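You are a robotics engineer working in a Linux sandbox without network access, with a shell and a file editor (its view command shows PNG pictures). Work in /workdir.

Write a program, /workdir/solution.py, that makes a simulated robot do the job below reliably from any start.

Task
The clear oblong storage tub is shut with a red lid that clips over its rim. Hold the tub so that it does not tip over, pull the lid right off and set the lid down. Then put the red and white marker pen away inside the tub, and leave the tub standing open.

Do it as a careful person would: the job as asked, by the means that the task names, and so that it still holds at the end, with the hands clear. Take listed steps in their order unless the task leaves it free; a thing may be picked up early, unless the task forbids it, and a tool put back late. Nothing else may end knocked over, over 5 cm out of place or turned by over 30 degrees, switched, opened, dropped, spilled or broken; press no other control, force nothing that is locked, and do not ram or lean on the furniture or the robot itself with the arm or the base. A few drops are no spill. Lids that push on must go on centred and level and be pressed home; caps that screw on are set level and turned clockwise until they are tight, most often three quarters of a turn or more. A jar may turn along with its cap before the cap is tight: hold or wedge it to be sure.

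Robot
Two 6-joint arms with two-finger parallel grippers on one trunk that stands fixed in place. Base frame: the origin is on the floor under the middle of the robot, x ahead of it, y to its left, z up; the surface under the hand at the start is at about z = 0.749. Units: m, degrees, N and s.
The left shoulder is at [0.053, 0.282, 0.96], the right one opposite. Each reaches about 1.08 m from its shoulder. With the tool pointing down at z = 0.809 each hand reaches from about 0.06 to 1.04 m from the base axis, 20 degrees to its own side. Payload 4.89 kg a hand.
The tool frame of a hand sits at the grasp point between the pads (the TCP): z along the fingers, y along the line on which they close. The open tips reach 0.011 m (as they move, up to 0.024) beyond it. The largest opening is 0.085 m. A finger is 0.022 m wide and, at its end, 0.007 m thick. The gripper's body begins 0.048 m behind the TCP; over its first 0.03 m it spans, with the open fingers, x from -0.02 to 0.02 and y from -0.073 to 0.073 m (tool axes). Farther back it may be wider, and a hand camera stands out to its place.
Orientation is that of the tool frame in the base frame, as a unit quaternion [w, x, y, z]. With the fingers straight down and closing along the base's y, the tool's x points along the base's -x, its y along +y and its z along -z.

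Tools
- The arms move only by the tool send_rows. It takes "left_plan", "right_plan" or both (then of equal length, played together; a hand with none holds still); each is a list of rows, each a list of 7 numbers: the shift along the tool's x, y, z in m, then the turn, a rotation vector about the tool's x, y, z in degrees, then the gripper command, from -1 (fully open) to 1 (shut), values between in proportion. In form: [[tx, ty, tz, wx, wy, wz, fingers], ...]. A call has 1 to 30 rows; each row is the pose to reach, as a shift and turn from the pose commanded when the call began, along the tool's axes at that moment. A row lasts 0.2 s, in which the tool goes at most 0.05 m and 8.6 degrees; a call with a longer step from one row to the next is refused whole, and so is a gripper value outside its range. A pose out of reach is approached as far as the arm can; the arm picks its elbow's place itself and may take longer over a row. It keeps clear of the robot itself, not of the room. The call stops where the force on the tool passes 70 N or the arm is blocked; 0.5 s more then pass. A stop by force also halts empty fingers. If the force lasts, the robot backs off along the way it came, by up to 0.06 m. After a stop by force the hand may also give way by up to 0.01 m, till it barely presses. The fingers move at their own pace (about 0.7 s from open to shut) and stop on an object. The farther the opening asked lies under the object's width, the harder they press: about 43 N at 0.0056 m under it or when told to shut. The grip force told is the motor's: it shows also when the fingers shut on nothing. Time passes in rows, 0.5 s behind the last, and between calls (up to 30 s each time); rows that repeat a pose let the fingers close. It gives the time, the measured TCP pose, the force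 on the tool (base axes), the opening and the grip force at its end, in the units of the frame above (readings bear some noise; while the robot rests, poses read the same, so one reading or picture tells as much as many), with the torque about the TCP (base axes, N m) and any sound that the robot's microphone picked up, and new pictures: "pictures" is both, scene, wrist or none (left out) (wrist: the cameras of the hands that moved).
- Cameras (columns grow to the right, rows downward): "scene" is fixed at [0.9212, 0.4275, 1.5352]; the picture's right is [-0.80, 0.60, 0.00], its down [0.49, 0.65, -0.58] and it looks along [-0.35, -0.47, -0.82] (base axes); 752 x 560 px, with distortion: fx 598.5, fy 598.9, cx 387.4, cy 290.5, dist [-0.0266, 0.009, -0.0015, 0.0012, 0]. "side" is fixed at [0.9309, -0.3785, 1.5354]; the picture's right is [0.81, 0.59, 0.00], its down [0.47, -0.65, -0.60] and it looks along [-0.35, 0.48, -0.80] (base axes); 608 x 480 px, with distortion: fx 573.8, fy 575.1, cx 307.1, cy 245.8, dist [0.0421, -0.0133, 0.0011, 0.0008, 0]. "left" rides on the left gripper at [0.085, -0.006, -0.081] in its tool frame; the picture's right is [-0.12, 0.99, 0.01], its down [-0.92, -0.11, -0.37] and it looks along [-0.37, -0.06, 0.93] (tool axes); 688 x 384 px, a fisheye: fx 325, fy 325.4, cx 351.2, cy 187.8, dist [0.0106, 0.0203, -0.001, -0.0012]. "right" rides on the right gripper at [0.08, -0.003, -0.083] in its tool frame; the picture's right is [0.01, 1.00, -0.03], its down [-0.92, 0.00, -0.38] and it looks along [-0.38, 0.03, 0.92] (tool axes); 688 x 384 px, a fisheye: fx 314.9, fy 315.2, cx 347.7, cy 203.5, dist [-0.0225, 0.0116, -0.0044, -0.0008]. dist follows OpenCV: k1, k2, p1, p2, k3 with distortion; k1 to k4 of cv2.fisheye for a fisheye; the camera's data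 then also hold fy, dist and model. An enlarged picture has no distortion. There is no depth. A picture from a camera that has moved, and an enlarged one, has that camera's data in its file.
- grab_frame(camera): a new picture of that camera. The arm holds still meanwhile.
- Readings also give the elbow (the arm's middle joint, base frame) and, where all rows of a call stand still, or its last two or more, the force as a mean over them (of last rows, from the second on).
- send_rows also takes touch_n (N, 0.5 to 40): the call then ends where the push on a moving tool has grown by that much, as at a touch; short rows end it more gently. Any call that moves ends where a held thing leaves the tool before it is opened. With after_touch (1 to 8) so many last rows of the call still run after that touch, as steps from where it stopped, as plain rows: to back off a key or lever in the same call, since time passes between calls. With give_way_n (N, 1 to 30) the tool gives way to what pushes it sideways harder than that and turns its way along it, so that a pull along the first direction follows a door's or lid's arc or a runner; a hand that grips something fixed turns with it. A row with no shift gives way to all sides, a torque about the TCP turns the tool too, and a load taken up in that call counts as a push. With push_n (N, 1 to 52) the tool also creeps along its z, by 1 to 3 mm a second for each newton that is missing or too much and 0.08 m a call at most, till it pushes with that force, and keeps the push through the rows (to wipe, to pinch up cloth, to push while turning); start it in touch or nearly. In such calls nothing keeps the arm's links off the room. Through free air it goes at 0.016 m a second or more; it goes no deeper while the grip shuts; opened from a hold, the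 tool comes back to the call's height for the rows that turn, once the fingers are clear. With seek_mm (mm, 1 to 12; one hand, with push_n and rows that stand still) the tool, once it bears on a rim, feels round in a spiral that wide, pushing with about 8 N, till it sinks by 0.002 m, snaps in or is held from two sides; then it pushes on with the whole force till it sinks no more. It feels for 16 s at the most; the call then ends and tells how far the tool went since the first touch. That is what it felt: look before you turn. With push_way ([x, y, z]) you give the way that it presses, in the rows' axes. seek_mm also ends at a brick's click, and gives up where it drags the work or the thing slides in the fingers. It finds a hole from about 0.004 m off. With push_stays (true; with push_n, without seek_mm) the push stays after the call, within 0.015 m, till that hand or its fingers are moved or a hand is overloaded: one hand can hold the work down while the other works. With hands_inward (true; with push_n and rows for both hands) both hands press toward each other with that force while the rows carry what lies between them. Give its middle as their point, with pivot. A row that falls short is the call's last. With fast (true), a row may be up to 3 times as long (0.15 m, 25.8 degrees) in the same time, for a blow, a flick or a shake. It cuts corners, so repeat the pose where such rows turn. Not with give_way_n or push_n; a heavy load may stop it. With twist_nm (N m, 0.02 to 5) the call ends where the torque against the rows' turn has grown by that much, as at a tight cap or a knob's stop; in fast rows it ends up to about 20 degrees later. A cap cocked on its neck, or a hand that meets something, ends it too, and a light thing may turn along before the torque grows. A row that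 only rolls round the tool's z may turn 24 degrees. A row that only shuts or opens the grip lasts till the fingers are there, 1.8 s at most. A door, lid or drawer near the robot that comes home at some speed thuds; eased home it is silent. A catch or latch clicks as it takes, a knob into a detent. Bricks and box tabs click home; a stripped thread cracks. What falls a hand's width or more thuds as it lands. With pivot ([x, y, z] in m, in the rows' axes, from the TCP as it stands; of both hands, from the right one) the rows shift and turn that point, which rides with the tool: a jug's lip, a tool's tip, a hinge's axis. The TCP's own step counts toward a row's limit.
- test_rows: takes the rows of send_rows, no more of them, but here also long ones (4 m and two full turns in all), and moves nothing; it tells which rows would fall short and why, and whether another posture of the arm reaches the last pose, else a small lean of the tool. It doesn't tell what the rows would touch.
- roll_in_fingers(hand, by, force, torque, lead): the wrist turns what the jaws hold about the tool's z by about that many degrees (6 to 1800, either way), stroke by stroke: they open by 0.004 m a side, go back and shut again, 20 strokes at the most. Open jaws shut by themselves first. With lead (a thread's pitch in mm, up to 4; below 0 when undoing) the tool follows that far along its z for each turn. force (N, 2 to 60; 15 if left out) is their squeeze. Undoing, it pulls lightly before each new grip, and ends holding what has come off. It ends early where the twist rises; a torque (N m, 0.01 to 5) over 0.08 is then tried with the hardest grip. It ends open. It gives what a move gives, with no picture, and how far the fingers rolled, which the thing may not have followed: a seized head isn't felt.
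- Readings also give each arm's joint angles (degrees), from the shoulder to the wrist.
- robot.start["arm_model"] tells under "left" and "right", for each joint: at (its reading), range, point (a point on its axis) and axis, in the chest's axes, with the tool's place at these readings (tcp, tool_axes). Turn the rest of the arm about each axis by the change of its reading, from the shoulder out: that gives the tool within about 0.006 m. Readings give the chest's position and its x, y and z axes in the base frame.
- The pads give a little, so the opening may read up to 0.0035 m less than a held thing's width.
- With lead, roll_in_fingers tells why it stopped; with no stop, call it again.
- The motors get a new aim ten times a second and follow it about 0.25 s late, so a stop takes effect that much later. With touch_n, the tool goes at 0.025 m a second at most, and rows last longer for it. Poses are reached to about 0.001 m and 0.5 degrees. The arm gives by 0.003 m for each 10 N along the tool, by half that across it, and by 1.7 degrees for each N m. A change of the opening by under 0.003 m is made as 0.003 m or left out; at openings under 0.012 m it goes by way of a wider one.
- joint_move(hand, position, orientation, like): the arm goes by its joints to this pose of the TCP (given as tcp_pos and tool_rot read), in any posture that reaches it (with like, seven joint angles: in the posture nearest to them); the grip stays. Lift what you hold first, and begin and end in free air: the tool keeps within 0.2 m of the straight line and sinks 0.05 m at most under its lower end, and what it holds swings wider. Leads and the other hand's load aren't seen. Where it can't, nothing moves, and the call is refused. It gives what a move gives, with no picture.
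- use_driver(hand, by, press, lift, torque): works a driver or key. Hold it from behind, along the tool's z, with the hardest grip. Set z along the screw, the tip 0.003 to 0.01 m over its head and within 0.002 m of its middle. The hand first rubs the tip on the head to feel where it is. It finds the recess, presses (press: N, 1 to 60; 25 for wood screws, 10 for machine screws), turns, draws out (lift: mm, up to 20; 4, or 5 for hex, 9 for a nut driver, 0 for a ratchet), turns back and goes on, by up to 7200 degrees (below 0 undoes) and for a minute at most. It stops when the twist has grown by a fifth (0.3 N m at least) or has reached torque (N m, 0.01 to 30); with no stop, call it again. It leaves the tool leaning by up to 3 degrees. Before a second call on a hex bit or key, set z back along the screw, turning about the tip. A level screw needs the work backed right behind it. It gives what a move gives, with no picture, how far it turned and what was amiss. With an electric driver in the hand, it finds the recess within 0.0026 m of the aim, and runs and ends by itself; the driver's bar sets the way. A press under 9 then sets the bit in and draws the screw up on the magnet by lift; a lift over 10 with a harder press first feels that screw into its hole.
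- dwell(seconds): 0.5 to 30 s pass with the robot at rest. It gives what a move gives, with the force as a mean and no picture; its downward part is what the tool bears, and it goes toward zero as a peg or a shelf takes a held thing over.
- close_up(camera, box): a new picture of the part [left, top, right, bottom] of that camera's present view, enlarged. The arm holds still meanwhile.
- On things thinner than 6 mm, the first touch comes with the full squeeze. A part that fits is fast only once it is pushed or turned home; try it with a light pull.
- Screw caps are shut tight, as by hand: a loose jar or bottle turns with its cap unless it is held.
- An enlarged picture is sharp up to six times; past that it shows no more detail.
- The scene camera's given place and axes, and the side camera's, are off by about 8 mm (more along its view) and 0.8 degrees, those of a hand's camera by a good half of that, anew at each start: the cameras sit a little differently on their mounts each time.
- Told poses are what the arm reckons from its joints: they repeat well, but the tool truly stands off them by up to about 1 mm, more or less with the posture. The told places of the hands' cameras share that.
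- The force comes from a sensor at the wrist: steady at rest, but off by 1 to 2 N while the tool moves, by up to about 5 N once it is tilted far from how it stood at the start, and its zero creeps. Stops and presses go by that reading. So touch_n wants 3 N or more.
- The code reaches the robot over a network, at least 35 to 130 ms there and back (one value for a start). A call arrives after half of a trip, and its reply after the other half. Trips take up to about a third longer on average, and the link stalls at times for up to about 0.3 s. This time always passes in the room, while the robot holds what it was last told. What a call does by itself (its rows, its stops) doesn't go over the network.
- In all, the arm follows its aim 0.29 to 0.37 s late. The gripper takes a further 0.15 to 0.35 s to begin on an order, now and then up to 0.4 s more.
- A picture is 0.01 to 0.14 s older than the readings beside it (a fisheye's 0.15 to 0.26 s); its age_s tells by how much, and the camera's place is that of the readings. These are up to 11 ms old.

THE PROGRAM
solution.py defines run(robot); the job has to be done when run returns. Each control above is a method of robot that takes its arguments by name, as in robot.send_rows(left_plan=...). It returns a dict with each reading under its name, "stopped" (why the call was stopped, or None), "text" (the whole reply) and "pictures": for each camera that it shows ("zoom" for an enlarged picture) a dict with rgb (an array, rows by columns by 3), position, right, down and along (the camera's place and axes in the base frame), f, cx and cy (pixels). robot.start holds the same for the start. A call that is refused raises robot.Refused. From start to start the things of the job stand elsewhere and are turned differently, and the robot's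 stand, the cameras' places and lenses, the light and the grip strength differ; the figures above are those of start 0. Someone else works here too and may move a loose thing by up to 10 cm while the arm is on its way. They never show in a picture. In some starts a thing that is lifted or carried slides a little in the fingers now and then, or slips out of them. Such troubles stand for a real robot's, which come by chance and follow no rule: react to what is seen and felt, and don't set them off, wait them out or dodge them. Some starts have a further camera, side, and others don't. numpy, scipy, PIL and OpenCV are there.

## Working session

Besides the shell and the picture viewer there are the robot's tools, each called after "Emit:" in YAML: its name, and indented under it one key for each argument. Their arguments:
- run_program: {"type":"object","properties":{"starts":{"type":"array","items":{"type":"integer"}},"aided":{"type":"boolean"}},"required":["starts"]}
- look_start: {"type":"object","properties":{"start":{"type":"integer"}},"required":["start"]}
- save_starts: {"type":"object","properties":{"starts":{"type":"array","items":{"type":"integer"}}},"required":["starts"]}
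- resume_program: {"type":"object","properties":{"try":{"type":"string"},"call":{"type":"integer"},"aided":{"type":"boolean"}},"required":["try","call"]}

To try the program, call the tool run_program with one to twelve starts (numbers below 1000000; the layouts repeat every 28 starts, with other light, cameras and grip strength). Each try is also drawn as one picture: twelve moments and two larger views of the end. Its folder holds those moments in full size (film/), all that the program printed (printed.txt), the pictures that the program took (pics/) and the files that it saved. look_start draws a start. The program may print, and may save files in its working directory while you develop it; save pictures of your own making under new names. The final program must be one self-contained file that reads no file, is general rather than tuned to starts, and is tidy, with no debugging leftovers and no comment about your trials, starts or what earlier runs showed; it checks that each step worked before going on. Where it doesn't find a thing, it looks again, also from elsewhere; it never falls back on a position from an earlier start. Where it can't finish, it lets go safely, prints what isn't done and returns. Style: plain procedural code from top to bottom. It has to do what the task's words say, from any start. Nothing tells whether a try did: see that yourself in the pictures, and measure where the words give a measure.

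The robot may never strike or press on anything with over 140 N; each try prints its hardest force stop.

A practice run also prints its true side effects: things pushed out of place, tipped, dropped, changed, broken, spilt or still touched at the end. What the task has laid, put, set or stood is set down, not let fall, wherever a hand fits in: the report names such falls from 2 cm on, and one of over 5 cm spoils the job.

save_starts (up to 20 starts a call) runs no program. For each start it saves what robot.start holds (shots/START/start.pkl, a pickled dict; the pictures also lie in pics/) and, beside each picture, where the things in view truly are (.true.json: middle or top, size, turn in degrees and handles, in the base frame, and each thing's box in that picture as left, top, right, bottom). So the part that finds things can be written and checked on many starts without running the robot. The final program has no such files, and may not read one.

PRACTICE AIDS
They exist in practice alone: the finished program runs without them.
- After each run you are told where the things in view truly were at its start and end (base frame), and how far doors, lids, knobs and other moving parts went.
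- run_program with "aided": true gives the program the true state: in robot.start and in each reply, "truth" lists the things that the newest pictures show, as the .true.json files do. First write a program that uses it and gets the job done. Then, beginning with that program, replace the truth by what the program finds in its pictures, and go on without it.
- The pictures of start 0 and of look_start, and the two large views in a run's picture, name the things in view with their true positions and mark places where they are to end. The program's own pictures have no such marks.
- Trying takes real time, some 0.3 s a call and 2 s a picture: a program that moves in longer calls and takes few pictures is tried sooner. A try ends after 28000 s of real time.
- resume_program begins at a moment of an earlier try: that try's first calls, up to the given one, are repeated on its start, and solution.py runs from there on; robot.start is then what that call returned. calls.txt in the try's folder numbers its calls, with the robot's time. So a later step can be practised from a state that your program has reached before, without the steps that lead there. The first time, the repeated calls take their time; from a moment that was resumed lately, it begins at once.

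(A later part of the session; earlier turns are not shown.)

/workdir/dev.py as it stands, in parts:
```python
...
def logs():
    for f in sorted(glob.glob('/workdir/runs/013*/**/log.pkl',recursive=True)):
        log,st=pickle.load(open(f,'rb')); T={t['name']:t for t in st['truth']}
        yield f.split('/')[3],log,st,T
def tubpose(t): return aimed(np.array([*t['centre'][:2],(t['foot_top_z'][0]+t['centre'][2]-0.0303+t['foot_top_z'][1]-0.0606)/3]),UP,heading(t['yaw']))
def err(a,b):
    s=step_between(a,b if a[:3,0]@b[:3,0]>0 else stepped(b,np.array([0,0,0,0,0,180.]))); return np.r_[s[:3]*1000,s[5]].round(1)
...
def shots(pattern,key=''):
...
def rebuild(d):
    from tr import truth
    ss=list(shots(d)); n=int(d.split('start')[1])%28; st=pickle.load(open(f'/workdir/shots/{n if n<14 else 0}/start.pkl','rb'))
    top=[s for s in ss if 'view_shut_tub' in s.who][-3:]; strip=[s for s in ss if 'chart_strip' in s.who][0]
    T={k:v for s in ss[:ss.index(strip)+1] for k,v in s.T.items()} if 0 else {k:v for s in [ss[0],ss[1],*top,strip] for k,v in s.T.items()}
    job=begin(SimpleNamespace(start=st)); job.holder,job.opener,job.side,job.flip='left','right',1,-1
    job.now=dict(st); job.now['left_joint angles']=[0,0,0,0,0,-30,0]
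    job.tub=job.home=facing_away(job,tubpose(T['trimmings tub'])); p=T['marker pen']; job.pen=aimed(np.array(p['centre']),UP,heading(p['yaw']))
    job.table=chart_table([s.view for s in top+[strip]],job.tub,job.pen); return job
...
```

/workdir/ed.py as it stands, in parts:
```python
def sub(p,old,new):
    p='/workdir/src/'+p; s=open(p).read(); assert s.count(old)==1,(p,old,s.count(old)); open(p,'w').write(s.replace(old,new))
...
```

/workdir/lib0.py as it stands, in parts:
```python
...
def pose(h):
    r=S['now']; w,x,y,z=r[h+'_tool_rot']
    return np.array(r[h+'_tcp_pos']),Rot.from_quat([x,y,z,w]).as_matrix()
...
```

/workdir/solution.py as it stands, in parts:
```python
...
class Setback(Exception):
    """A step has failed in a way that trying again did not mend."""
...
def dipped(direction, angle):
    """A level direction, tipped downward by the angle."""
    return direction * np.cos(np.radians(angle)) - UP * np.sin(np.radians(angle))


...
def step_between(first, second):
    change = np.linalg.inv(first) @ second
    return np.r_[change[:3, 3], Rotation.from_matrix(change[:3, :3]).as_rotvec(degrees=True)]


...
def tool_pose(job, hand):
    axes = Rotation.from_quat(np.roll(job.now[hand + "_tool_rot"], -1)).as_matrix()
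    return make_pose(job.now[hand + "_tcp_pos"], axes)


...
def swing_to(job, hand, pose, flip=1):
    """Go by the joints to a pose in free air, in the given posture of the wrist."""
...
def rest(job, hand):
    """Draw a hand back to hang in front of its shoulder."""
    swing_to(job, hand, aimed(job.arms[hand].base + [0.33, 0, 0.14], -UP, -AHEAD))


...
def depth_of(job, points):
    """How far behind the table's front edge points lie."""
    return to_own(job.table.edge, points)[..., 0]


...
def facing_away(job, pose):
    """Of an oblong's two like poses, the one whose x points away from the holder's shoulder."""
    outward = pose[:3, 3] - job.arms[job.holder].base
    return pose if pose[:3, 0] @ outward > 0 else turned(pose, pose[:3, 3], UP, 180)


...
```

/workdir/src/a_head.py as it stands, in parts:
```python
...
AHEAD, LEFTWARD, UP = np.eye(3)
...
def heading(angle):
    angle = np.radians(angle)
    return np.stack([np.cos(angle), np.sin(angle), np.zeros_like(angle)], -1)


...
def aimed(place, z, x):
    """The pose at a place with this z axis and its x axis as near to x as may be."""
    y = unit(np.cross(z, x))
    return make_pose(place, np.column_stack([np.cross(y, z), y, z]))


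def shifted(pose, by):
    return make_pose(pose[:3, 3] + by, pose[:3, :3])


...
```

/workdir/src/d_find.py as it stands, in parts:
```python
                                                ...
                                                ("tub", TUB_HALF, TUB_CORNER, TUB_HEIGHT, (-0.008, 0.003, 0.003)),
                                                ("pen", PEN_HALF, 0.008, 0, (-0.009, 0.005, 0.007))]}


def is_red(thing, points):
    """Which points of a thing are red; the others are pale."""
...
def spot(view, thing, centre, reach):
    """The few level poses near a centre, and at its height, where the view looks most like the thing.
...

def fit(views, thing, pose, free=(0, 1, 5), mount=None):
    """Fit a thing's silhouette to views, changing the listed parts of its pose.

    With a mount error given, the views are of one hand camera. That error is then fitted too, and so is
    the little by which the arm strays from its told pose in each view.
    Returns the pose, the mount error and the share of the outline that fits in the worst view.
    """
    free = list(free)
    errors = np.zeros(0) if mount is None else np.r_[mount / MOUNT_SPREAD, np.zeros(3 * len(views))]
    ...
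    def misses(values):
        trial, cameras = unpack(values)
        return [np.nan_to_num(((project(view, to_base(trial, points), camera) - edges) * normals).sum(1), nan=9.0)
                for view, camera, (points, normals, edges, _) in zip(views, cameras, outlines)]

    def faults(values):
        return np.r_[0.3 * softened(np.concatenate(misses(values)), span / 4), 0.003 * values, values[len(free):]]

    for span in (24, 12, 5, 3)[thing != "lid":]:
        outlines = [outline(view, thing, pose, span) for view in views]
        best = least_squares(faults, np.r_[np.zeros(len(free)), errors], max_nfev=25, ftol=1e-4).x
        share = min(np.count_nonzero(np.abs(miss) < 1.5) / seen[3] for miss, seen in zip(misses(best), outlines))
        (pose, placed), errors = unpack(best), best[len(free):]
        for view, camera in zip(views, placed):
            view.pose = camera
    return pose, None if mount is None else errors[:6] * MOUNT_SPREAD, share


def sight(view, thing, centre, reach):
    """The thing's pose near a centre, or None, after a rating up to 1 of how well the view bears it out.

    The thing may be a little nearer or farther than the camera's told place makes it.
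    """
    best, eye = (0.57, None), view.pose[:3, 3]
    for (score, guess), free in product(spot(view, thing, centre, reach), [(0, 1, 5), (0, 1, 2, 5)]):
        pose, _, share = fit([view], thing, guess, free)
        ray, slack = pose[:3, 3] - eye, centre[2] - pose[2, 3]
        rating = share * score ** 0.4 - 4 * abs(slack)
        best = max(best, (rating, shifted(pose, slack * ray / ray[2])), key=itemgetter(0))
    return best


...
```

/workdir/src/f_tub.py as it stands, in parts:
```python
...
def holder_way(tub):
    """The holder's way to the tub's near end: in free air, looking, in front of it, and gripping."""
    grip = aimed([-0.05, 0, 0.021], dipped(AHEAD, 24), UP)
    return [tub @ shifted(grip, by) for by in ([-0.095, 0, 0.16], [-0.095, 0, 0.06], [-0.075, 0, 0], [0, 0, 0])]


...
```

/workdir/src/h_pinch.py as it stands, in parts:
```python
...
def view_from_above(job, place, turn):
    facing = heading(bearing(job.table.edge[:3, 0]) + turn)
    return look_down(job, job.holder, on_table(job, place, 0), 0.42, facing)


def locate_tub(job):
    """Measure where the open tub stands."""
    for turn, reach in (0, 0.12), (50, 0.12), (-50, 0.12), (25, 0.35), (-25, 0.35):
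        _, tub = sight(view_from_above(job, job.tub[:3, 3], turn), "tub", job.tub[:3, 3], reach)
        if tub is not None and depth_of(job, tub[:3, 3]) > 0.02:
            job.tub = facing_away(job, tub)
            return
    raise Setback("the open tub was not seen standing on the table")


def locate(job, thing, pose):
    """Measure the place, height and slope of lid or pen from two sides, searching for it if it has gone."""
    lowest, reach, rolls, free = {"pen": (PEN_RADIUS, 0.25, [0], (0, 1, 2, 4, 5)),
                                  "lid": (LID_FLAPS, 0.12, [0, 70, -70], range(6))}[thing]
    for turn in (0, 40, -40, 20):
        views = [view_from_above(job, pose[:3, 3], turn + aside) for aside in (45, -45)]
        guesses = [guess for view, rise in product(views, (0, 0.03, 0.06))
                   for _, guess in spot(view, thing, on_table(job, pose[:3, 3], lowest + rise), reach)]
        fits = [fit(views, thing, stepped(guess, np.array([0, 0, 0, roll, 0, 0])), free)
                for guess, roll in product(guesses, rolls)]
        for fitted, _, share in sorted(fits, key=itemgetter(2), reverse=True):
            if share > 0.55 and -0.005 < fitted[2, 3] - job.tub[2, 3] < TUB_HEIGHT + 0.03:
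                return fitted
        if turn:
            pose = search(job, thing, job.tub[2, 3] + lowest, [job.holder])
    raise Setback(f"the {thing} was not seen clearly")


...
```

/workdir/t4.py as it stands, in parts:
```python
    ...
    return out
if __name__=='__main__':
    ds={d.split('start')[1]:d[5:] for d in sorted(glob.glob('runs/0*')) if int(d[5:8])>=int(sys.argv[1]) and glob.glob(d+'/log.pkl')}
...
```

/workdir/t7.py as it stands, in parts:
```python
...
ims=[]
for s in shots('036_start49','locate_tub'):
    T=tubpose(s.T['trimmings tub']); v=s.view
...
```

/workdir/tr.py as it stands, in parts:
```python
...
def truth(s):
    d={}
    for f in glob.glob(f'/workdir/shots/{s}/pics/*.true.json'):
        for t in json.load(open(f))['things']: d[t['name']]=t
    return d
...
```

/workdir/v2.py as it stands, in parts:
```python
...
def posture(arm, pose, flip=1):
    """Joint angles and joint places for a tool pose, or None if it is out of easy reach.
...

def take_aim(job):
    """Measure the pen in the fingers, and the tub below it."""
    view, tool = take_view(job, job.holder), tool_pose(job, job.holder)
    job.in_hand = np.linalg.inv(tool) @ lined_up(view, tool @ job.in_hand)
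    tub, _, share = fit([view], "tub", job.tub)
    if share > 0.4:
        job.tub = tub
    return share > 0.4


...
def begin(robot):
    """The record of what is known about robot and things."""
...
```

View /tmp/tub49.png

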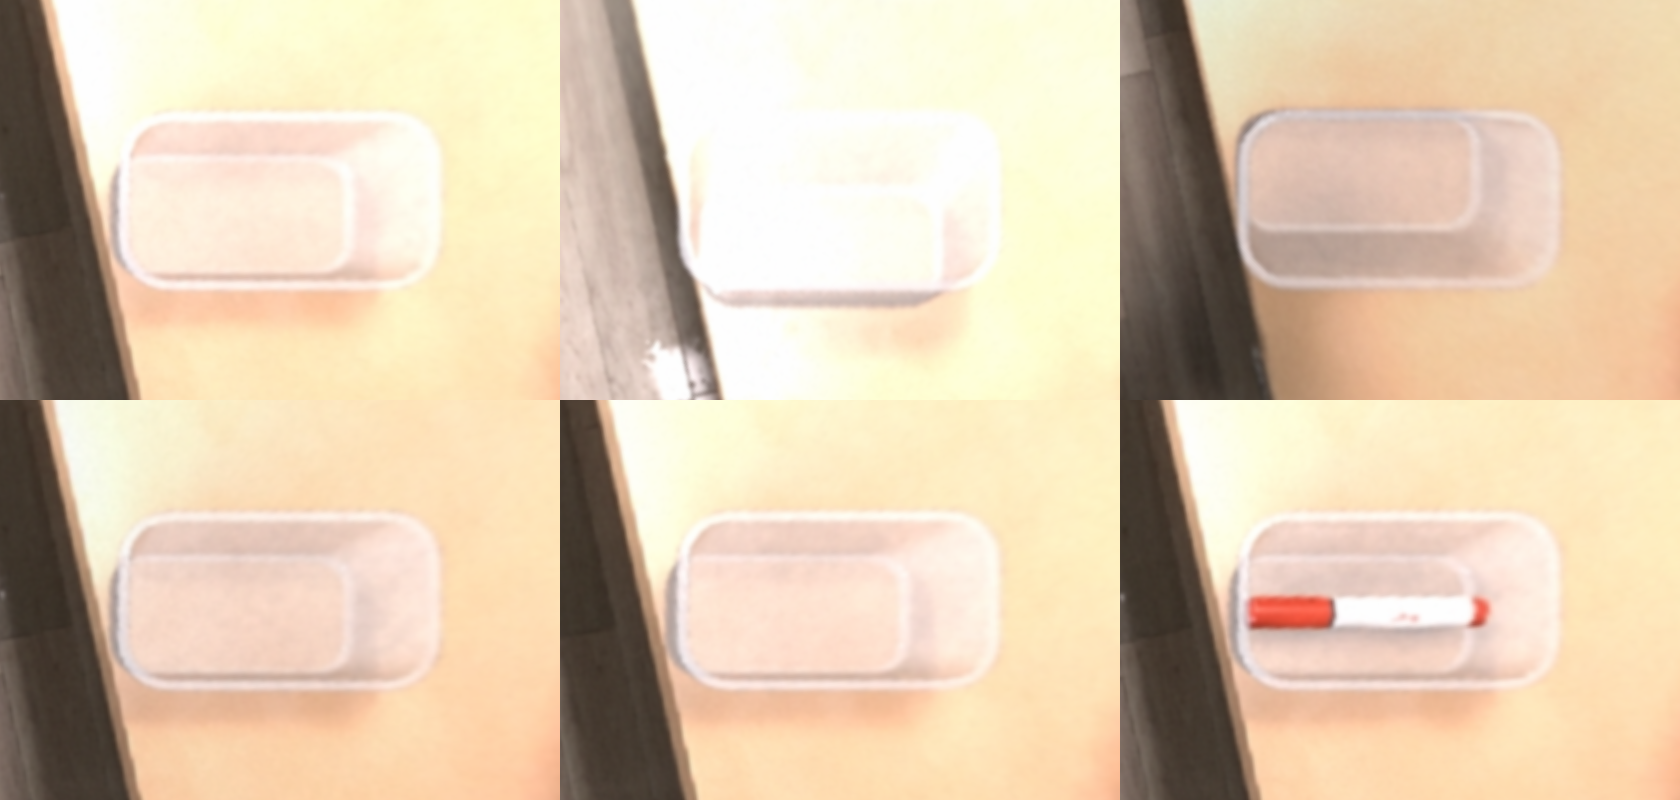

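```bash
cd /workdir && cat > t8.py <<'EOF'
from dev import *
import dev
from multiprocessing import Pool
src=open('src/d_find.py').read()
a=src.index('def fit('); b=src.index('def sight(')
exec(src[a:b].replace('def fit(views, thing, pose,','def fit2(spans,views, thing, pose,').replace('(24, 12, 5, 3)[thing != "lid":]','spans'),dev.__dict__)
SP=[(12,5,3),(7,5,3),(5,5,3),(5,3)]
def work(d):
    out=[]; T={}; last=None
    for s in shots(d):
        T.update(s.T)
        if 'trimmings tub' not in T: continue
        P=tubpose(T['trimmings tub'])
        if 'locate_tub' in s.who:
            rng=np.random.default_rng(1); c=P[:3,3]+np.r_[rng.uniform(-.002,.002,2),0]
            sp=spot(s.view,'tub',c,0.12); row=[]
            for spans in SP:
                best=(0,None)
                for (score,g),free in product(sp,[(0,1,5),(0,1,2,5)]):
                    p,_,sh=dev.fit2(spans,[s.view],'tub',g,free); ray,slack=p[:3,3]-s.view.pose[:3,3],c[2]-p[2,3]
                    best=max(best,(sh*score**.4-4*abs(slack),shifted(p,slack*ray/ray[2])),key=itemgetter(0))
                row.append((best[0],99 if best[1] is None else np.linalg.norm(err(P,best[1])[:2])))
            if row[-1][1]<6: last=best[1]
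            out.append((s.name,'locate',row))
        elif 'take_aim' in s.who and last is not None:
            row=[]
            for spans in SP:
                p,_,sh=dev.fit2(spans,[s.view],'tub',last); row.append((sh,np.linalg.norm(err(P,p)[:2])))
            out.append((s.name+' from %.0f'%np.linalg.norm(err(P,last)[:2]),'aim',row))
    return out
if __name__=='__main__':
    ds={d.split('start')[1]:d[5:] for d in sorted(glob.glob('runs/0*')) if int(d[5:8])>=20 and glob.glob(d+'/log.pkl')}
    with Pool() as p: res=sum(p.map(work,list(ds.values()),1),[])
    for k,lim in (('locate',0.8),('aim',0.55)):
        v=[r for r in res if r[1]==k]; print(k,len(v),np.mean([r[2] for r in v],0).ravel())
        for r in v:
            if any(e>3 or s<lim for s,e in r[2]): print('  ',r[0],*['%.2f@%.0f'%x for x in r[2]])
EOF
time python t8.py
```

```text
locate 144 [0.9007 2.2951 0.9102 2.0303 0.9107 2.0089 0.9123 2.9834]
   020_start10/72 0.70@3 0.70@3 0.70@3 0.70@3
   020_start10/91 0.74@3 0.74@3 0.74@3 0.73@3
   020_start10/110 0.71@2 0.71@2 0.72@2 0.71@2
   020_start10/133 0.68@2 0.67@2 0.67@2 0.68@2
   021_start32/73 0.51@157 0.58@156 0.59@156 0.56@156
   021_start35/94 0.76@1 0.78@1 0.77@1 0.76@1
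   026_start87/78 0.67@0 0.68@0 0.69@0 0.63@1
   036_start49/52 0.56@13 0.95@1 0.95@1 0.95@1
   036_start49/55 0.51@1 0.51@1 0.51@1 0.51@140
   036_start49/123 0.58@13 0.96@0 0.96@0 0.96@0
   036_start49/140 0.68@3 0.68@3 0.80@1 0.79@1
   036_start49/157 0.60@14 0.98@1 0.98@1 0.98@1
aim 40 [0.7233 0.7654 0.7246 0.7702 0.7221 0.7793 0.7206 0.7756]
   020_start10/125 from 2 0.48@1 0.48@1 0.44@1 0.43@1
   022_start39/118 from 2 0.48@0 0.49@0 0.48@0 0.50@0
   036_start19/70 from 1 0.49@2 0.49@2 0.50@2 0.49@2
real	1m9.125s
user	2m10.904s
sys	0m0.812s
```

```bash
cd /workdir && python - <<'EOF'
from dev import *
for s in shots('021_start32','locate_tub'):
    print(s.name,s.file,s.T.get('trimmings tub'))
EOF
grep -n "locate_tub\|sight tub" runs/021_start32/trace.txt | tail -12 | cut -c1-200
```

```text
021_start32/53 /workdir/runs/021_start32/pics/071_left.png {'name': 'trimmings tub', 'centre': [0.872, 0.081, 0.779], 'size': [0.162, 0.09, 0.061], 'yaw': -50.0, 'tilt': 0, 'foot_top_z': [0.749, 0.81]}
021_start32/73 /workdir/runs/021_start32/pics/097_left.png {'name': 'trimmings tub', 'centre': [0.872, 0.081, 0.779], 'size': [0.162, 0.09, 0.061], 'yaw': -50.0, 'tilt': 0, 'foot_top_z': [0.749, 0.81]}
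021_start32/112 /workdir/runs/021_start32/pics/142_left.png {'name': 'trimmings tub', 'centre': [0.872, 0.081, 0.779], 'size': [0.162, 0.09, 0.061], 'yaw': -50.0, 'tilt': 0, 'foot_top_z': [0.749, 0.81]}
021_start32/135 /workdir/runs/021_start32/pics/168_left.png {'name': 'trimmings tub', 'centre': [0.871, 0.08, 0.779], 'size': [0.162, 0.09, 0.061], 'yaw': -50.0, 'tilt': 0, 'foot_top_z': [0.749, 0.81]}
75:51 stow_pen/locate_tub/view_from_above/swing_to l t 100.7 [0.8369, 0.1315, 1.0215] F [-0.1, -0.1, -0.3] w 0.0853  
76:53 stow_pen/locate_tub/view_from_above/take_view left
77:     sight tub 0.94 [0.871  0.0804 0.749 ] yaw 129.8 pitch 0.0 | true [0.872, 0.081, 0.779] -50.0 tilt 0 z [0.749, 0.81]
105:71 stow_pen/locate_tub/view_from_above/swing_to l t 138.9 [0.8354, 0.1323, 1.0219] F [-0.1, -0.4, 0.0] w 0.0853  
106:73 stow_pen/locate_tub/view_from_above/take_view left
107:     sight tub 0.41 [0.7335 0.1636 0.749 ] yaw 41.6 pitch 0.0 | true [0.872, 0.081, 0.779] -50.0 tilt 0 z [0.749, 0.81]
185:110 stow_pen/locate_tub/view_from_above/swing_to l t 209.6 [0.698, 0.2154, 1.0223] F [0.1, -0.3, 0.5] w 0.0853  
186:112 stow_pen/locate_tub/view_from_above/take_view left
187:     sight tub 0.93 [0.8712 0.08   0.749 ] yaw 129.7 pitch 0.0 | true [0.872, 0.081, 0.779] -50.0 tilt 0 z [0.749, 0.81]
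220:133 stow_pen/locate_tub/view_from_above/swing_to l t 253.6 [0.8358, 0.1315, 1.0226] F [0.3, 0.0, 0.2] w 0.0848  
221:135 stow_pen/locate_tub/view_from_above/take_view left
222:     sight tub 0.94 [0.8701 0.0794 0.749 ] yaw 129.5 pitch 0.0 | true [0.871, 0.08, 0.779] -50.0 tilt 0 z [0.749, 0.81]
```

View /workdir/runs/021_start32/pics/097_left.png

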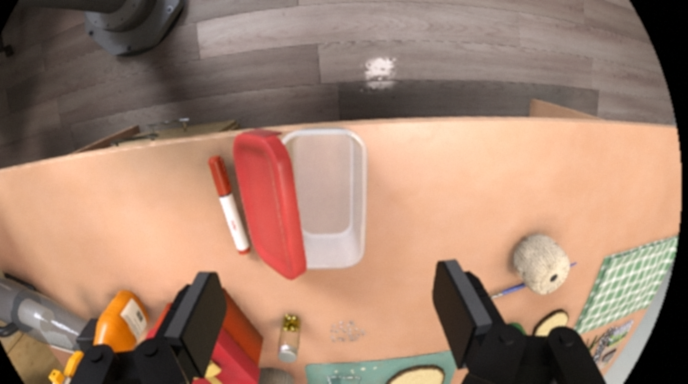

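```bash
cd /workdir && python - <<'EOF'
from ed import *
sub('d_find.py','''    for span in (24, 12, 5, 3)[thing != "lid":]:''','''    for span in SPANS[thing]:''')
sub('d_find.py','''(-0.009, 0.005, 0.007))]}
''','''(-0.009, 0.005, 0.007))]}
# The pixels within which each thing's edges are sought, round by round.
SPANS = {"lid": (24, 12, 5, 3), "tub": (5, 5, 3), "pen": (12, 5, 3)}
''')
s=open('src/h_pinch.py').read()
a=s.index('def locate_tub'); b=s.index('def locate(')
s=s[:a]+'''def locate_tub(job):
    """Measure where the open tub stands. A poor sighting counts only once other sides have given no better one."""
    best = 0.0, None
    for turn, reach, enough in (0, 0.12, 0.75), (50, 0.12, 0.7), (-50, 0.12, 0.6), (25, 0.35, 0.6), (-25, 0.35, 0):
        rating, tub = sight(view_from_above(job, job.tub[:3, 3], turn), "tub", job.tub[:3, 3], reach)
        if tub is not None and depth_of(job, tub[:3, 3]) > 0.02:
            best = max(best, (rating, tub), key=itemgetter(0))
        if best[0] > enough:
            job.tub = facing_away(job, best[1])
            return
    raise Setback("the open tub was not seen standing on the table")


'''+s[b:]
open('src/h_pinch.py','w').write(s)
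EOF
cat src/[a-y]_*.py > solution.py; awk 'length>120' solution.py; python -m pyflakes solution.py 2>&1 | head; python -c "import solution"; wc -l solution.py; tail -c 200 solution.py | cat -A | tail -5; grep -n -i "start\b\|trial\|debug\|truth" solution.py | head -20
```

```text
python3.13: No module named pyflakes
1253 solution.py
                    let_go(job, hand)$
            return$
    print("The lid lies on the table, and the pen is inside the open tub.")$
$
$
164:def read_arm(start, hand):
166:    model = start["arm_model"][hand]
167:    chest = np.array(start["chest axes"])
168:    points = start["chest position"] + np.array([*model["point"], model["tcp"]]) @ chest
445:        trial, cameras = unpack(values)
446:        return [np.nan_to_num(((project(view, to_base(trial, points), camera) - edges) * normals).sum(1), nan=9.0)
1218:    start = robot.start
1219:    job = SimpleNamespace(robot=robot, now=start, popped=False, next_end=1, jaws=dict.fromkeys(HANDS, FULLY_OPEN),
1220:                          arms={hand: read_arm(start, hand) for hand in HANDS},
1221:                          mounts={camera: np.zeros(6) for camera in start["pictures"]},
1222:                          all_cameras=sorted(start["pictures"], key=lambda camera: camera in HANDS))
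1223:    job.cameras = {hand: np.linalg.inv(tool_pose(job, hand)) @ make_view(start["pictures"][hand]).told
```

```bash
cd /workdir && cat > build.py <<'EOF'
import glob,ast,re
s=''.join(open(f).read() for f in sorted(glob.glob('src/[a-y]_*.py'))).rstrip()+'\n'
open('solution.py','w').write(s)
t=ast.parse(s); names=[]
for n in t.body:
    if isinstance(n,(ast.FunctionDef,ast.ClassDef)): names.append(n.name)
    elif isinstance(n,ast.Assign): names+=[x.id for g in n.targets for x in ast.walk(g) if isinstance(x,ast.Name)]
    elif isinstance(n,(ast.Import,ast.ImportFrom)): names+=[a.asname or a.name for a in n.names]
loads={x.id for x in ast.walk(t) if isinstance(x,ast.Name) and isinstance(x.ctx,ast.Load)}
print('unused',[n for n in names if n not in loads])
for f in ast.walk(t):
    if isinstance(f,ast.FunctionDef):
        st={x.id for x in ast.walk(f) if isinstance(x,ast.Name) and isinstance(x.ctx,ast.Store)}|{a.arg for a in f.args.args}
        ld={x.id for x in ast.walk(f) if isinstance(x,ast.Name) and isinstance(x.ctx,ast.Load)}
        if st-ld-{'_'}: print(f.name,st-ld-{'_'})
print('long',[i for i,l in enumerate(s.split('\n')) if len(l)>120],'lines',s.count('\n'))
EOF
python build.py; cp solution.py v3.py; rm -rf src_v3; cp -r src src_v3
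```

```text
unused ['run']
long [] lines 1251
```

Emit:
run_program:
  starts: [23,24,25,26,27]

```text
start 23: the program ran to its end; ended at 30 s after 17 calls; force stops 0; side effects: none; picture: runs/037_start23/film.png
truly, at the start (base frame, m): trimmings tub middle [0.527, 0.623, 0.779], turned 9.0 degrees; marker pen middle [0.552, 0.303, 0.757], turned -14.0 degrees; lid middle [0.527, 0.623, 0.808], turned 9.0 degrees; small spray bottle trigger middle [0.68, 0.298, 0.929], turned to -0.0 degrees (shut 0.0, open 20.0); hand vacuum power button middle [0.725, -0.069, 0.9], slid to -0.0 (shut 0.0, open 0.002); hand vacuum middle [0.728, 0.011, 0.824], turned -92.0 degrees; small spray bottle middle [0.7, 0.275, 0.861], turned -49.0 degrees; box lid middle [0.746, 0.437, 0.841], turned -140.0 degrees; gift box middle [0.746, 0.437, 0.795], turned -140.0 degrees; gold sequin jar cap middle [0.796, 0.57, 0.822], turned -77.0 degrees; gold sequin jar middle [0.796, 0.57, 0.786], turned -77.0 degrees
truly, at the end (base frame, m): trimmings tub middle [0.527, 0.623, 0.779], turned 9.0 degrees; marker pen middle [0.552, 0.303, 0.757], turned -14.0 degrees; lid middle [0.527, 0.623, 0.808], turned 9.0 degrees; ball of twine middle [0.689, 0.864, 0.784], turned -112.0 degrees; gold sequin jar cap middle [0.796, 0.57, 0.822], turned -77.0 degrees; box lid middle [0.746, 0.437, 0.841], turned -140.0 degrees; gold sequin jar middle [0.796, 0.57, 0.786], turned -77.0 degrees; small spray bottle trigger middle [0.68, 0.298, 0.929], turned to -0.0 degrees (shut 0.0, open 20.0)
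truly, parts that move: small spray bottle trigger turns from 0 (shut) to 20 (open) degrees: -0 at the start, -0 to -0 on the way, -0 at the end; hand vacuum power button slides from 0 (shut) to 2 (open) mm: -0 at the start, -0 to -0 on the way, -0 at the end
Stopped, because a pose is out of the left hand's reach. Not done: holding the tub, pulling the lid off, setting the lid down, putting the pen into the tub.

start 24: the program ran to its end; ended at 165 s after 84 calls; force stops 0; side effects: none; picture: runs/037_start24/film.png
truly, at the start (base frame, m): trimmings tub middle [0.827, 0.13, 0.782], turned -56.0 degrees; marker pen middle [0.588, -0.116, 0.761], turned -41.0 degrees; small spray bottle trigger middle [0.769, -0.26, 0.932], turned to -0.0 degrees (shut 0.0, open 20.0); small spray bottle middle [0.781, -0.288, 0.864], turned -66.0 degrees; hand vacuum power button middle [0.529, -0.509, 0.904], slid to -0.0 (shut 0.0, open 0.002); box lid middle [0.862, -0.173, 0.849], turned -154.0 degrees; hand vacuum middle [0.574, -0.443, 0.828], turned -124.0 degrees; gift box middle [0.862, -0.173, 0.8], turned -154.0 degrees; kitchen scale tare button middle [0.754, -0.475, 0.771], slid to -0.0 (shut 0.0, open 0.002); kitchen scale middle [0.854, -0.493, 0.761], turned -132.0 degrees; sequin dish middle [0.959, -0.351, 0.775], turned -136.0 degrees; lid middle [0.827, 0.13, 0.811], turned -56.0 degrees; ink pad lid middle [0.69, -0.599, 0.768], turned to -0.0 degrees (shut 0.0, open 178.0); gold sequin jar cap middle [1.003, -0.133, 0.825], turned -138.0 degrees; ink pad middle [0.693, -0.599, 0.759], turned -102.0 degrees
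truly, at the end (base frame, m): trimmings tub middle [0.829, 0.131, 0.782], turned -56.0 degrees; marker pen middle [0.829, 0.128, 0.765], turned -56.0 degrees; hand vacuum power button middle [0.529, -0.509, 0.904], slid to -0.0 (shut 0.0, open 0.002); hand vacuum middle [0.574, -0.443, 0.828], turned -124.0 degrees; lid middle [0.546, -0.27, 0.765], turned -136.0 degrees; small spray bottle trigger middle [0.769, -0.26, 0.932], turned to -0.0 degrees (shut 0.0, open 20.0)
truly, parts that move: small spray bottle trigger turns from 0 (shut) to 20 (open) degrees: -0 at the start, -0 to -0 on the way, -0 at the end; hand vacuum power button slides from 0 (shut) to 2 (open) mm: -0 at the start, -0 to -0 on the way, -0 at the end; kitchen scale tare button slides from 0 (shut) to 2 (open) mm: -0 at the start, -0 to -0 on the way, -0 at the end; ink pad lid turns from 0 (shut) to 178 (open) degrees: -0 at the start, -0 to -0 on the way, -0 at the end; top pedestal drawer slides from 0 (shut) to 455 (open) mm: 0 at the start, 0 to 0 on the way, 0 at the end
The lid lies on the table, and the pen is inside the open tub.

start 25: the program ran to its end; ended at 173 s after 84 calls; force stops 0; side effects: none; picture: runs/037_start25/film.png
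truly, at the start (base frame, m): trimmings tub middle [0.853, 0.193, 0.79], turned -43.0 degrees; marker pen middle [0.735, 0.052, 0.768], turned -68.0 degrees; small spray bottle trigger middle [0.757, -0.148, 0.94], turned to -0.0 degrees (shut 0.0, open 20.0); small spray bottle middle [0.775, -0.173, 0.872], turned -55.0 degrees; hand vacuum power button middle [0.56, -0.459, 0.911], slid to -0.0 (shut 0.0, open 0.002); hand vacuum middle [0.613, -0.398, 0.835], turned -131.0 degrees; box lid middle [0.917, -0.097, 0.856], turned -141.0 degrees
truly, at the end (base frame, m): trimmings tub middle [0.853, 0.192, 0.79], turned -43.0 degrees; marker pen middle [0.852, 0.191, 0.772], turned -43.0 degrees; hand vacuum power button middle [0.56, -0.459, 0.911], slid to -0.0 (shut 0.0, open 0.002); hand vacuum middle [0.613, -0.398, 0.835], turned -131.0 degrees; packing card middle [0.632, -0.586, 0.76], turned -134.0 degrees
truly, parts that move: small spray bottle trigger turns from 0 (shut) to 20 (open) degrees: -0 at the start, -0 to -0 on the way, -0 at the end; hand vacuum power button slides from 0 (shut) to 2 (open) mm: -0 at the start, -0 to -0 on the way, -0 at the end; kitchen scale tare button slides from 0 (shut) to 2 (open) mm: -0 at the start, -0 to -0 on the way, -0 at the end
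The lid lies on the table, and the pen is inside the open tub.

start 26: the program ran to its end; ended at 163 s after 81 calls; force stops 0; side effects: none; picture: runs/037_start26/film.png
truly, at the start (base frame, m): trimmings tub middle [0.836, 0.171, 0.776], turned -48.0 degrees; marker pen middle [0.805, -0.001, 0.755], turned -69.0 degrees; small spray bottle trigger middle [0.79, -0.245, 0.926], turned to -0.0 degrees (shut 0.0, open 20.0); lid middle [0.836, 0.171, 0.805], turned -48.0 degrees; small spray bottle middle [0.81, -0.268, 0.858], turned -49.0 degrees; hand vacuum power button middle [0.6, -0.516, 0.898], slid to -0.0 (shut 0.0, open 0.002)
truly, at the end (base frame, m): trimmings tub middle [0.836, 0.17, 0.776], turned -48.0 degrees; marker pen middle [0.836, 0.169, 0.759], turned -48.0 degrees; hand vacuum power button middle [0.6, -0.516, 0.898], slid to -0.0 (shut 0.0, open 0.002); hand vacuum middle [0.651, -0.454, 0.821], turned -129.0 degrees
truly, parts that move: small spray bottle trigger turns from 0 (shut) to 20 (open) degrees: -0 at the start, -0 to -0 on the way, -0 at the end; hand vacuum power button slides from 0 (shut) to 2 (open) mm: -0 at the start, -0 to -0 on the way, -0 at the end; kitchen scale tare button slides from 0 (shut) to 2 (open) mm: -0 at the start, -0 to -0 on the way, -0 at the end; top pedestal drawer slides from 0 (shut) to 455 (open) mm: 0 at the start, 0 to 0 on the way, 0 at the end
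The lid lies on the table, and the pen is inside the open tub.

start 27: the program ran to its end; ended at 234 s after 110 calls; force stops 0; side effects: none; picture: runs/037_start27/film.png
truly, at the start (base frame, m): trimmings tub middle [0.544, 0.635, 0.779], turned -20.0 degrees; marker pen middle [0.679, 0.53, 0.758], turned 81.0 degrees; lid middle [0.544, 0.635, 0.808], turned -20.0 degrees; hand vacuum power button middle [0.735, -0.066, 0.901], slid to -0.0 (shut 0.0, open 0.002); small spray bottle trigger middle [0.746, 0.267, 0.929], turned to -0.0 degrees (shut 0.0, open 20.0); hand vacuum middle [0.741, 0.014, 0.825], turned -95.0 degrees; small spray bottle middle [0.776, 0.272, 0.861], turned 11.0 degrees; box lid middle [0.779, 0.426, 0.845], turned -95.0 degrees
truly, at the end (base frame, m): trimmings tub middle [0.583, 0.672, 0.779], turned -20.0 degrees; marker pen middle [0.585, 0.673, 0.762], turned 159.0 degrees; lid middle [0.562, 0.358, 0.762], turned -3.0 degrees; small spray bottle trigger middle [0.746, 0.267, 0.929], turned to -0.0 degrees (shut 0.0, open 20.0)
truly, parts that move: hand vacuum power button slides from 0 (shut) to 2 (open) mm: -0 at the start, -0 to -0 on the way, -0 at the end; small spray bottle trigger turns from 0 (shut) to 20 (open) degrees: -0 at the start, -0 to -0 on the way, -0 at the end; kitchen scale tare button slides from 0 (shut) to 2 (open) mm: -0 at the start, -0 to -0 on the way, -0 at the end; top pedestal drawer slides from 0 (shut) to 455 (open) mm: 0 at the start, 0 to 0 on the way, 0 at the end; ink pad lid turns from 0 (shut) to 178 (open) degrees: -0 at the start, -0 to -0 on the way, -0 at the end; glue gun power key slides from 0 (shut) to 2 (open) mm: -0 at the start, -0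 to -0 on the way, -0 at the end
The lid lies on the table, and the pen is inside the open tub.
```

View /workdir/runs/037_start23/film.png

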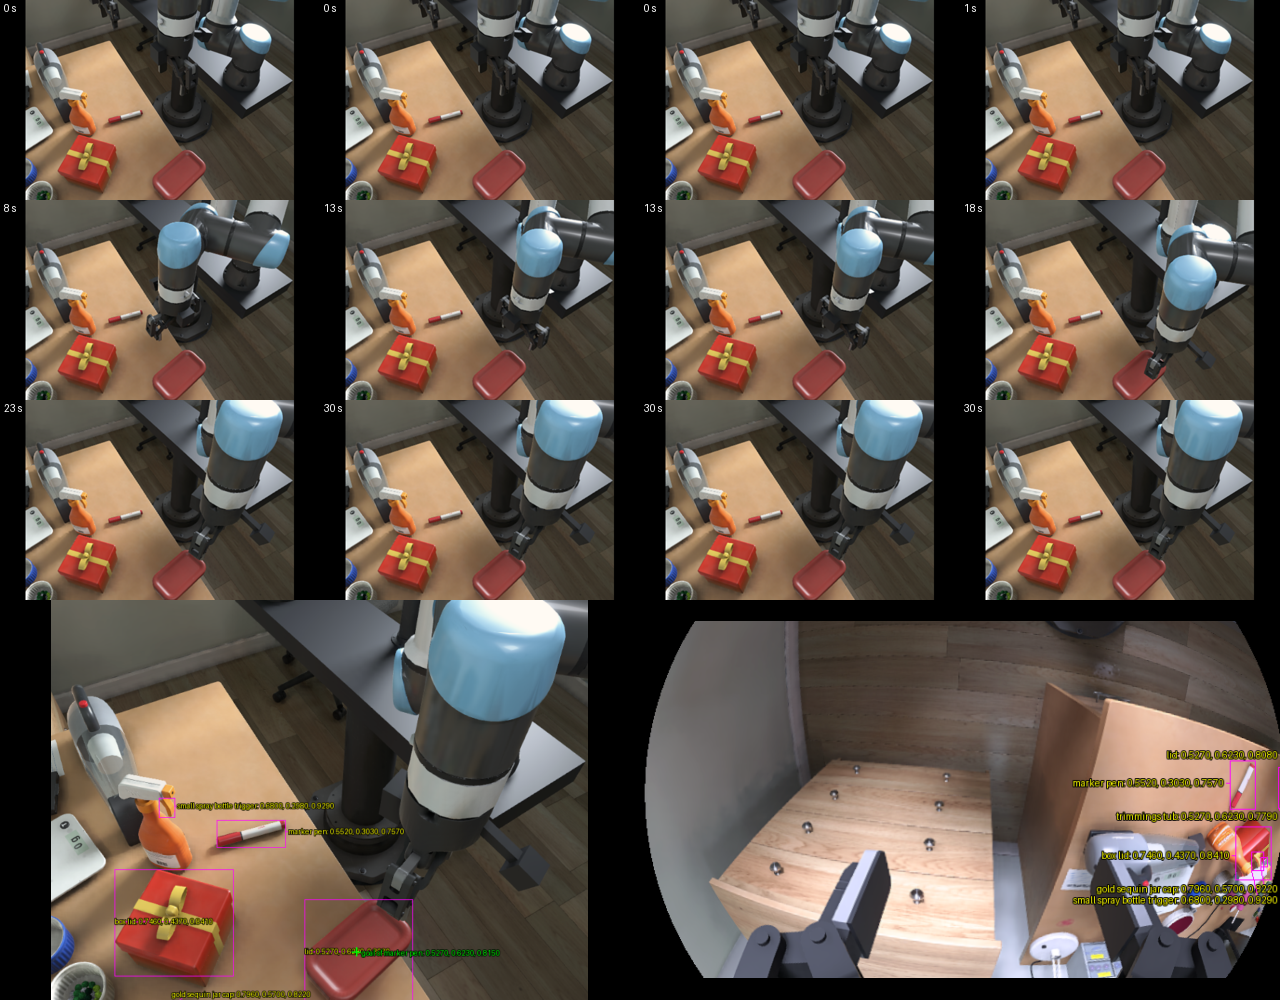

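View /workdir/runs/037_start27/film.png

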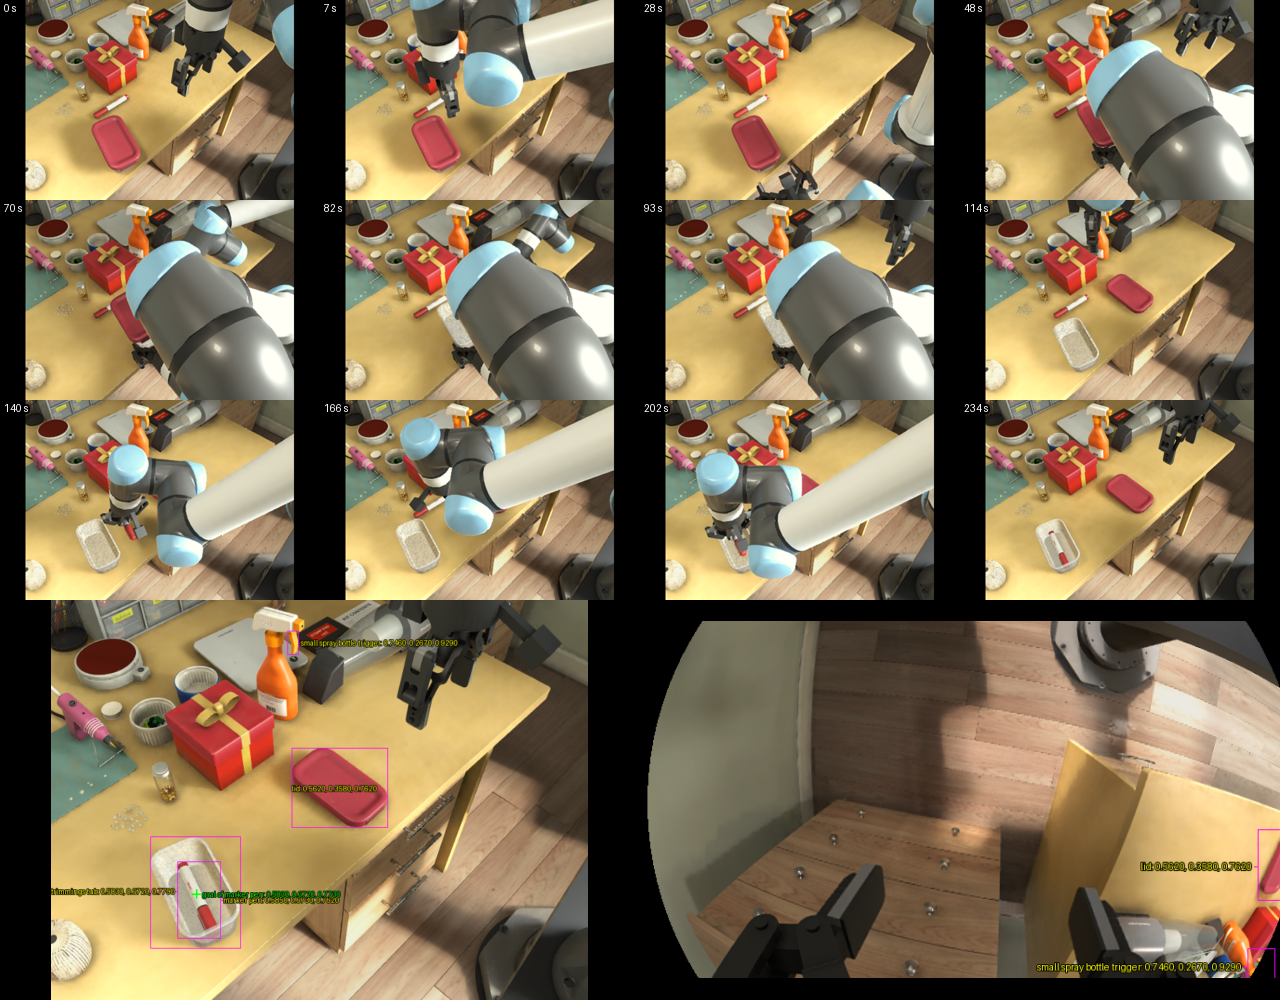

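```bash
cd /workdir && cat > t9.py <<'EOF'
from dev import *
st=pickle.load(open('shots/0/start.pkl','rb'))
job=begin(SimpleNamespace(start=st)); arm=job.arms['left']; print(arm)
for x,y,yaw in (0.527,0.623,9),(0.544,0.635,-20):
    tub=aimed(np.array([x,y,0.749]),UP,heading(yaw))
    for flip in (1,-1):
        for p in holder_way(tub):
            s=posture(arm,p,flip); 
            wide=SimpleNamespace(**{**vars(arm),'limits':np.array([[-180,180.]]*7)})
            w=posture(wide,p,flip)
            print(yaw,flip,p[:3,3],None if s is None else s.joints.round(0), None if w is None else w.joints.round(0))
EOF
python t9.py; cat runs/037_start23/calls.txt | cut -c1-150; grep -h "truly, at the start" -r runs/*/*.txt 2>/dev/null | head -2; ls runs/037_start23; cat tr.py
```

```text
namespace(base=array([0.0603, 0.4199, 0.9601]), offset=np.float64(-0.13402642144422397), upper=np.float64(0.42500039292843916), fore=np.float64(0.39200397702528755), link=np.float64(0.09996921598732486), tool=np.float64(0.24208651999784317), limits=array([[-170.,  170.],
       [ -95.,  112.],
       [   0.,    0.],
       [   2.,  164.],
       [ -66.,  273.],
       [-170.,  170.],
       [-175.,  175.]]))
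9 1 [0.3838 0.6003 0.93  ] None None
9 1 [0.3838 0.6003 0.83  ] None None
9 1 [0.4035 0.6034 0.77  ] None None
9 1 [0.4776 0.6152 0.77  ] [-71.  72.   0. 149. 267.  37. 143.] [-71.  72.   0. 149. -93.  37. 143.]
9 -1 [0.3838 0.6003 0.93  ] None None
9 -1 [0.3838 0.6003 0.83  ] None None
9 -1 [0.4035 0.6034 0.77  ] None None
9 -1 [0.4776 0.6152 0.77  ] [-71.  30.   0. 139.  36. -37. -37.] [-71.  30.   0. 139.  36. -37. -37.]
-20 1 [0.4077 0.6846 0.93  ] [-89.   1.   0. 138. 103.  30.  50.] [-89.   1.   0. 138. 103.  30.  50.]
-20 1 [0.4077 0.6846 0.83  ] [-89.  19.   0. 143. 126.  30.  50.] [-89.  19.   0. 143. 126.  30.  50.]
-20 1 [0.4265 0.6778 0.77  ] [-86.  34.   0. 143. 145.  29.  55.] [-86.  34.   0. 143. 145.  29.  55.]
-20 1 [0.497  0.6521 0.77  ] [-74.  42.   0. 141. 175.  24.  81.] None
-20 -1 [0.4077 0.6846 0.93  ] None [ -89.   34.    0.  118.  -65.  -30. -130.]
-20 -1 [0.4077 0.6846 0.83  ] [ -89.   48.    0.  116.  -52.  -30. -130.] [ -89.   48.    0.  116.  -52.  -30. -130.]
-20 -1 [0.4265 0.6778 0.77  ] [ -86.   56.    0.  113.  -43.  -29. -125.] [ -86.   56.    0.  113.  -43.  -29. -125.]
-20 -1 [0.497  0.6521 0.77  ] [-74.  51.   0. 110. -27. -24. -99.] [-74.  51.   0. 110. -27. -24. -99.]
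1 0.1 s grab_frame
2 0.9 s grab_frame
3 4.0 s joint_move
4 5.1 s dwell
5 7.5 s joint_move
6 8.6 s dwell
7 8.7 s grab_frame
8 11.5 s joint_move
9 12.6 s dwell
10 12.6 s grab_frame
11 15.3 s joint_move
12 16.4 s dwell
13 16.4 s grab_frame
14 18.0 s send_rows
15 23.3 s send_rows
16 24.5 s send_rows
17 29.8 s send_rows
calls.txt
film
film.png
pics
printed.txt
solution.py
import json,glob,pickle,sys
def truth(s):
    d={}
    for f in glob.glob(f'/workdir/shots/{s}/pics/*.true.json'):
        for t in json.load(open(f))['things']: d[t['name']]=t
    return d
if __name__=='__main__':
  import os
  for s in sorted(map(int,os.listdir('shots'))):
    d=truth(s); st=pickle.load(open(f'shots/{s}/start.pkl','rb'))
    print(s,list(st['pictures']),st['left_tcp_pos'],st['right_tcp_pos'], st['pictures']['scene']['position'])
    for n in d:
        if 'tub' in n or n=='lid' or 'marker' in n: print('   ',n,d[n]['centre'],d[n]['size'],d[n]['yaw'],d[n]['foot_top_z'])
```

```bash
cd /workdir && cat > t10.py <<'EOF'
from dev import *
from tr import truth
st=pickle.load(open('shots/0/start.pkl','rb'))
job=begin(SimpleNamespace(start=st)); arm=job.arms['left']
L={}
for n in range(14):
    t=truth(n).get('trimmings tub') or truth(n).get('lid'); L[n]=(*t['centre'][:2],t['yaw'])
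for d in sorted(glob.glob('runs/0*/log.pkl')):
    n=int(d.split('start')[1].split('/')[0])%28
    if n in L: continue
    try:
        for e in pickle.load(open(d,'rb')):
            T={t['name']:t for t in e[4] or []}
            if 'lid' in T: L[n]=(*T['lid']['centre'][:2],T['lid']['yaw']); break
    except Exception: pass
L.update({23:(.527,.623,9),24:(.827,.13,-56),25:(.853,.193,-43),26:(.836,.171,-48),27:(.544,.635,-20)})
for n,(x,y,yaw) in sorted(L.items(),key=lambda r:r[1][1]):
    g=holder_way(aimed(np.array([x,y,.75]),UP,heading(yaw)))[-1]; w=g[:3,3]-arm.tool*g[:3,2]-arm.base
    print(n,x,y,yaw,'wrist',w.round(3),'%.3f'%np.hypot(*w[:2]))
EOF
python t10.py
cat src/[a-y]_*.py > solution.py; cat >> solution.py <<'EOF'
def run(robot):
    job=begin(robot); job.holder='left'; arm=job.arms['left']
    rest(job,'right')
    def tool(w,yaw,dip):
        z=dipped(heading(yaw),dip); return aimed(w+arm.tool*z,z,UP)
    p0=tool(arm.base+[0.2,0.2,0.15],0,45)
    swing_to(job,'left',p0,-1)
    f=open('probe.txt','w')
    for yaw,dip,h in (10,24,-0.09),(-20,24,-0.09),(10,50,0.0),(10,55,0.15):
        for ang in (-20,0,20,40,60):
            here=tool_pose(job,'left'); rs=[0.26,0.24,0.22,0.2,0.19,0.18,0.17,0.16,0.15]
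            rows=[[*step_between(here,tool(arm.base+r*heading(ang)+h*UP,yaw,dip)).tolist(),-1] for r in rs]
            try: t=robot.test_rows(left_plan=rows)['text']
            except robot.Refused as e: t='REFUSED '+str(e)
            print(yaw,dip,h,ang,t,file=f,flush=True)
    robot.grab_frame(camera='scene')
EOF
```

```text
10 0.868 0.0 -50.0 wrist [ 0.633 -0.212 -0.091] 0.668
19 0.874 0.037 -52.0 wrist [ 0.647 -0.169 -0.091] 0.669
22 0.889 0.055 -51.0 wrist [ 0.658 -0.154 -0.091] 0.676
17 0.856 0.075 -53.0 wrist [ 0.633 -0.128 -0.091] 0.645
20 0.87 0.08 -66.0 wrist [ 0.699 -0.092 -0.091] 0.705
4 0.873 0.081 -50.0 wrist [ 0.638 -0.131 -0.091] 0.652
1 0.865 0.086 -35.0 wrist [ 0.583 -0.178 -0.091] 0.609
14 0.899 0.099 -38.0 wrist [ 0.625 -0.154 -0.091] 0.644
5 0.851 0.104 -55.0 wrist [ 0.635 -0.094 -0.091] 0.642
13 0.856 0.107 -45.0 wrist [ 0.604 -0.121 -0.091] 0.616
8 0.849 0.117 -48.0 wrist [ 0.607 -0.101 -0.091] 0.616
11 0.828 0.121 -60.0 wrist [ 0.632 -0.064 -0.091] 0.635
18 0.854 0.123 -34.0 wrist [ 0.569 -0.145 -0.091] 0.587
6 0.81 0.124 -59.0 wrist [ 0.61  -0.063 -0.091] 0.613
15 0.853 0.128 -32.0 wrist [ 0.563 -0.148 -0.091] 0.582
24 0.827 0.13 -56 wrist [ 0.615 -0.065 -0.091] 0.619
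0 0.837 0.156 -57.0 wrist [ 0.629 -0.036 -0.091] 0.630
7 0.874 0.157 -25.0 wrist [ 0.568 -0.148 -0.091] 0.587
26 0.836 0.171 -48 wrist [ 0.594 -0.047 -0.091] 0.596
16 0.874 0.176 -32.0 wrist [ 0.584 -0.1   -0.091] 0.592
21 0.85 0.185 -54.0 wrist [ 0.63  -0.016 -0.091] 0.631
25 0.853 0.193 -43 wrist [ 0.594 -0.042 -0.091] 0.596
3 0.817 0.216 -47.0 wrist [ 0.572 -0.006 -0.091] 0.572
12 0.856 0.216 -42.0 wrist [ 0.594 -0.022 -0.091] 0.595
2 0.863 0.267 -57.0 wrist [ 0.655  0.075 -0.091] 0.659
9 0.572 0.601 -3.0 wrist [ 0.241  0.195 -0.091] 0.310
23 0.527 0.623 9 wrist [ 0.199  0.161 -0.091] 0.256
27 0.544 0.635 -20 wrist [ 0.229  0.308 -0.091] 0.384
```

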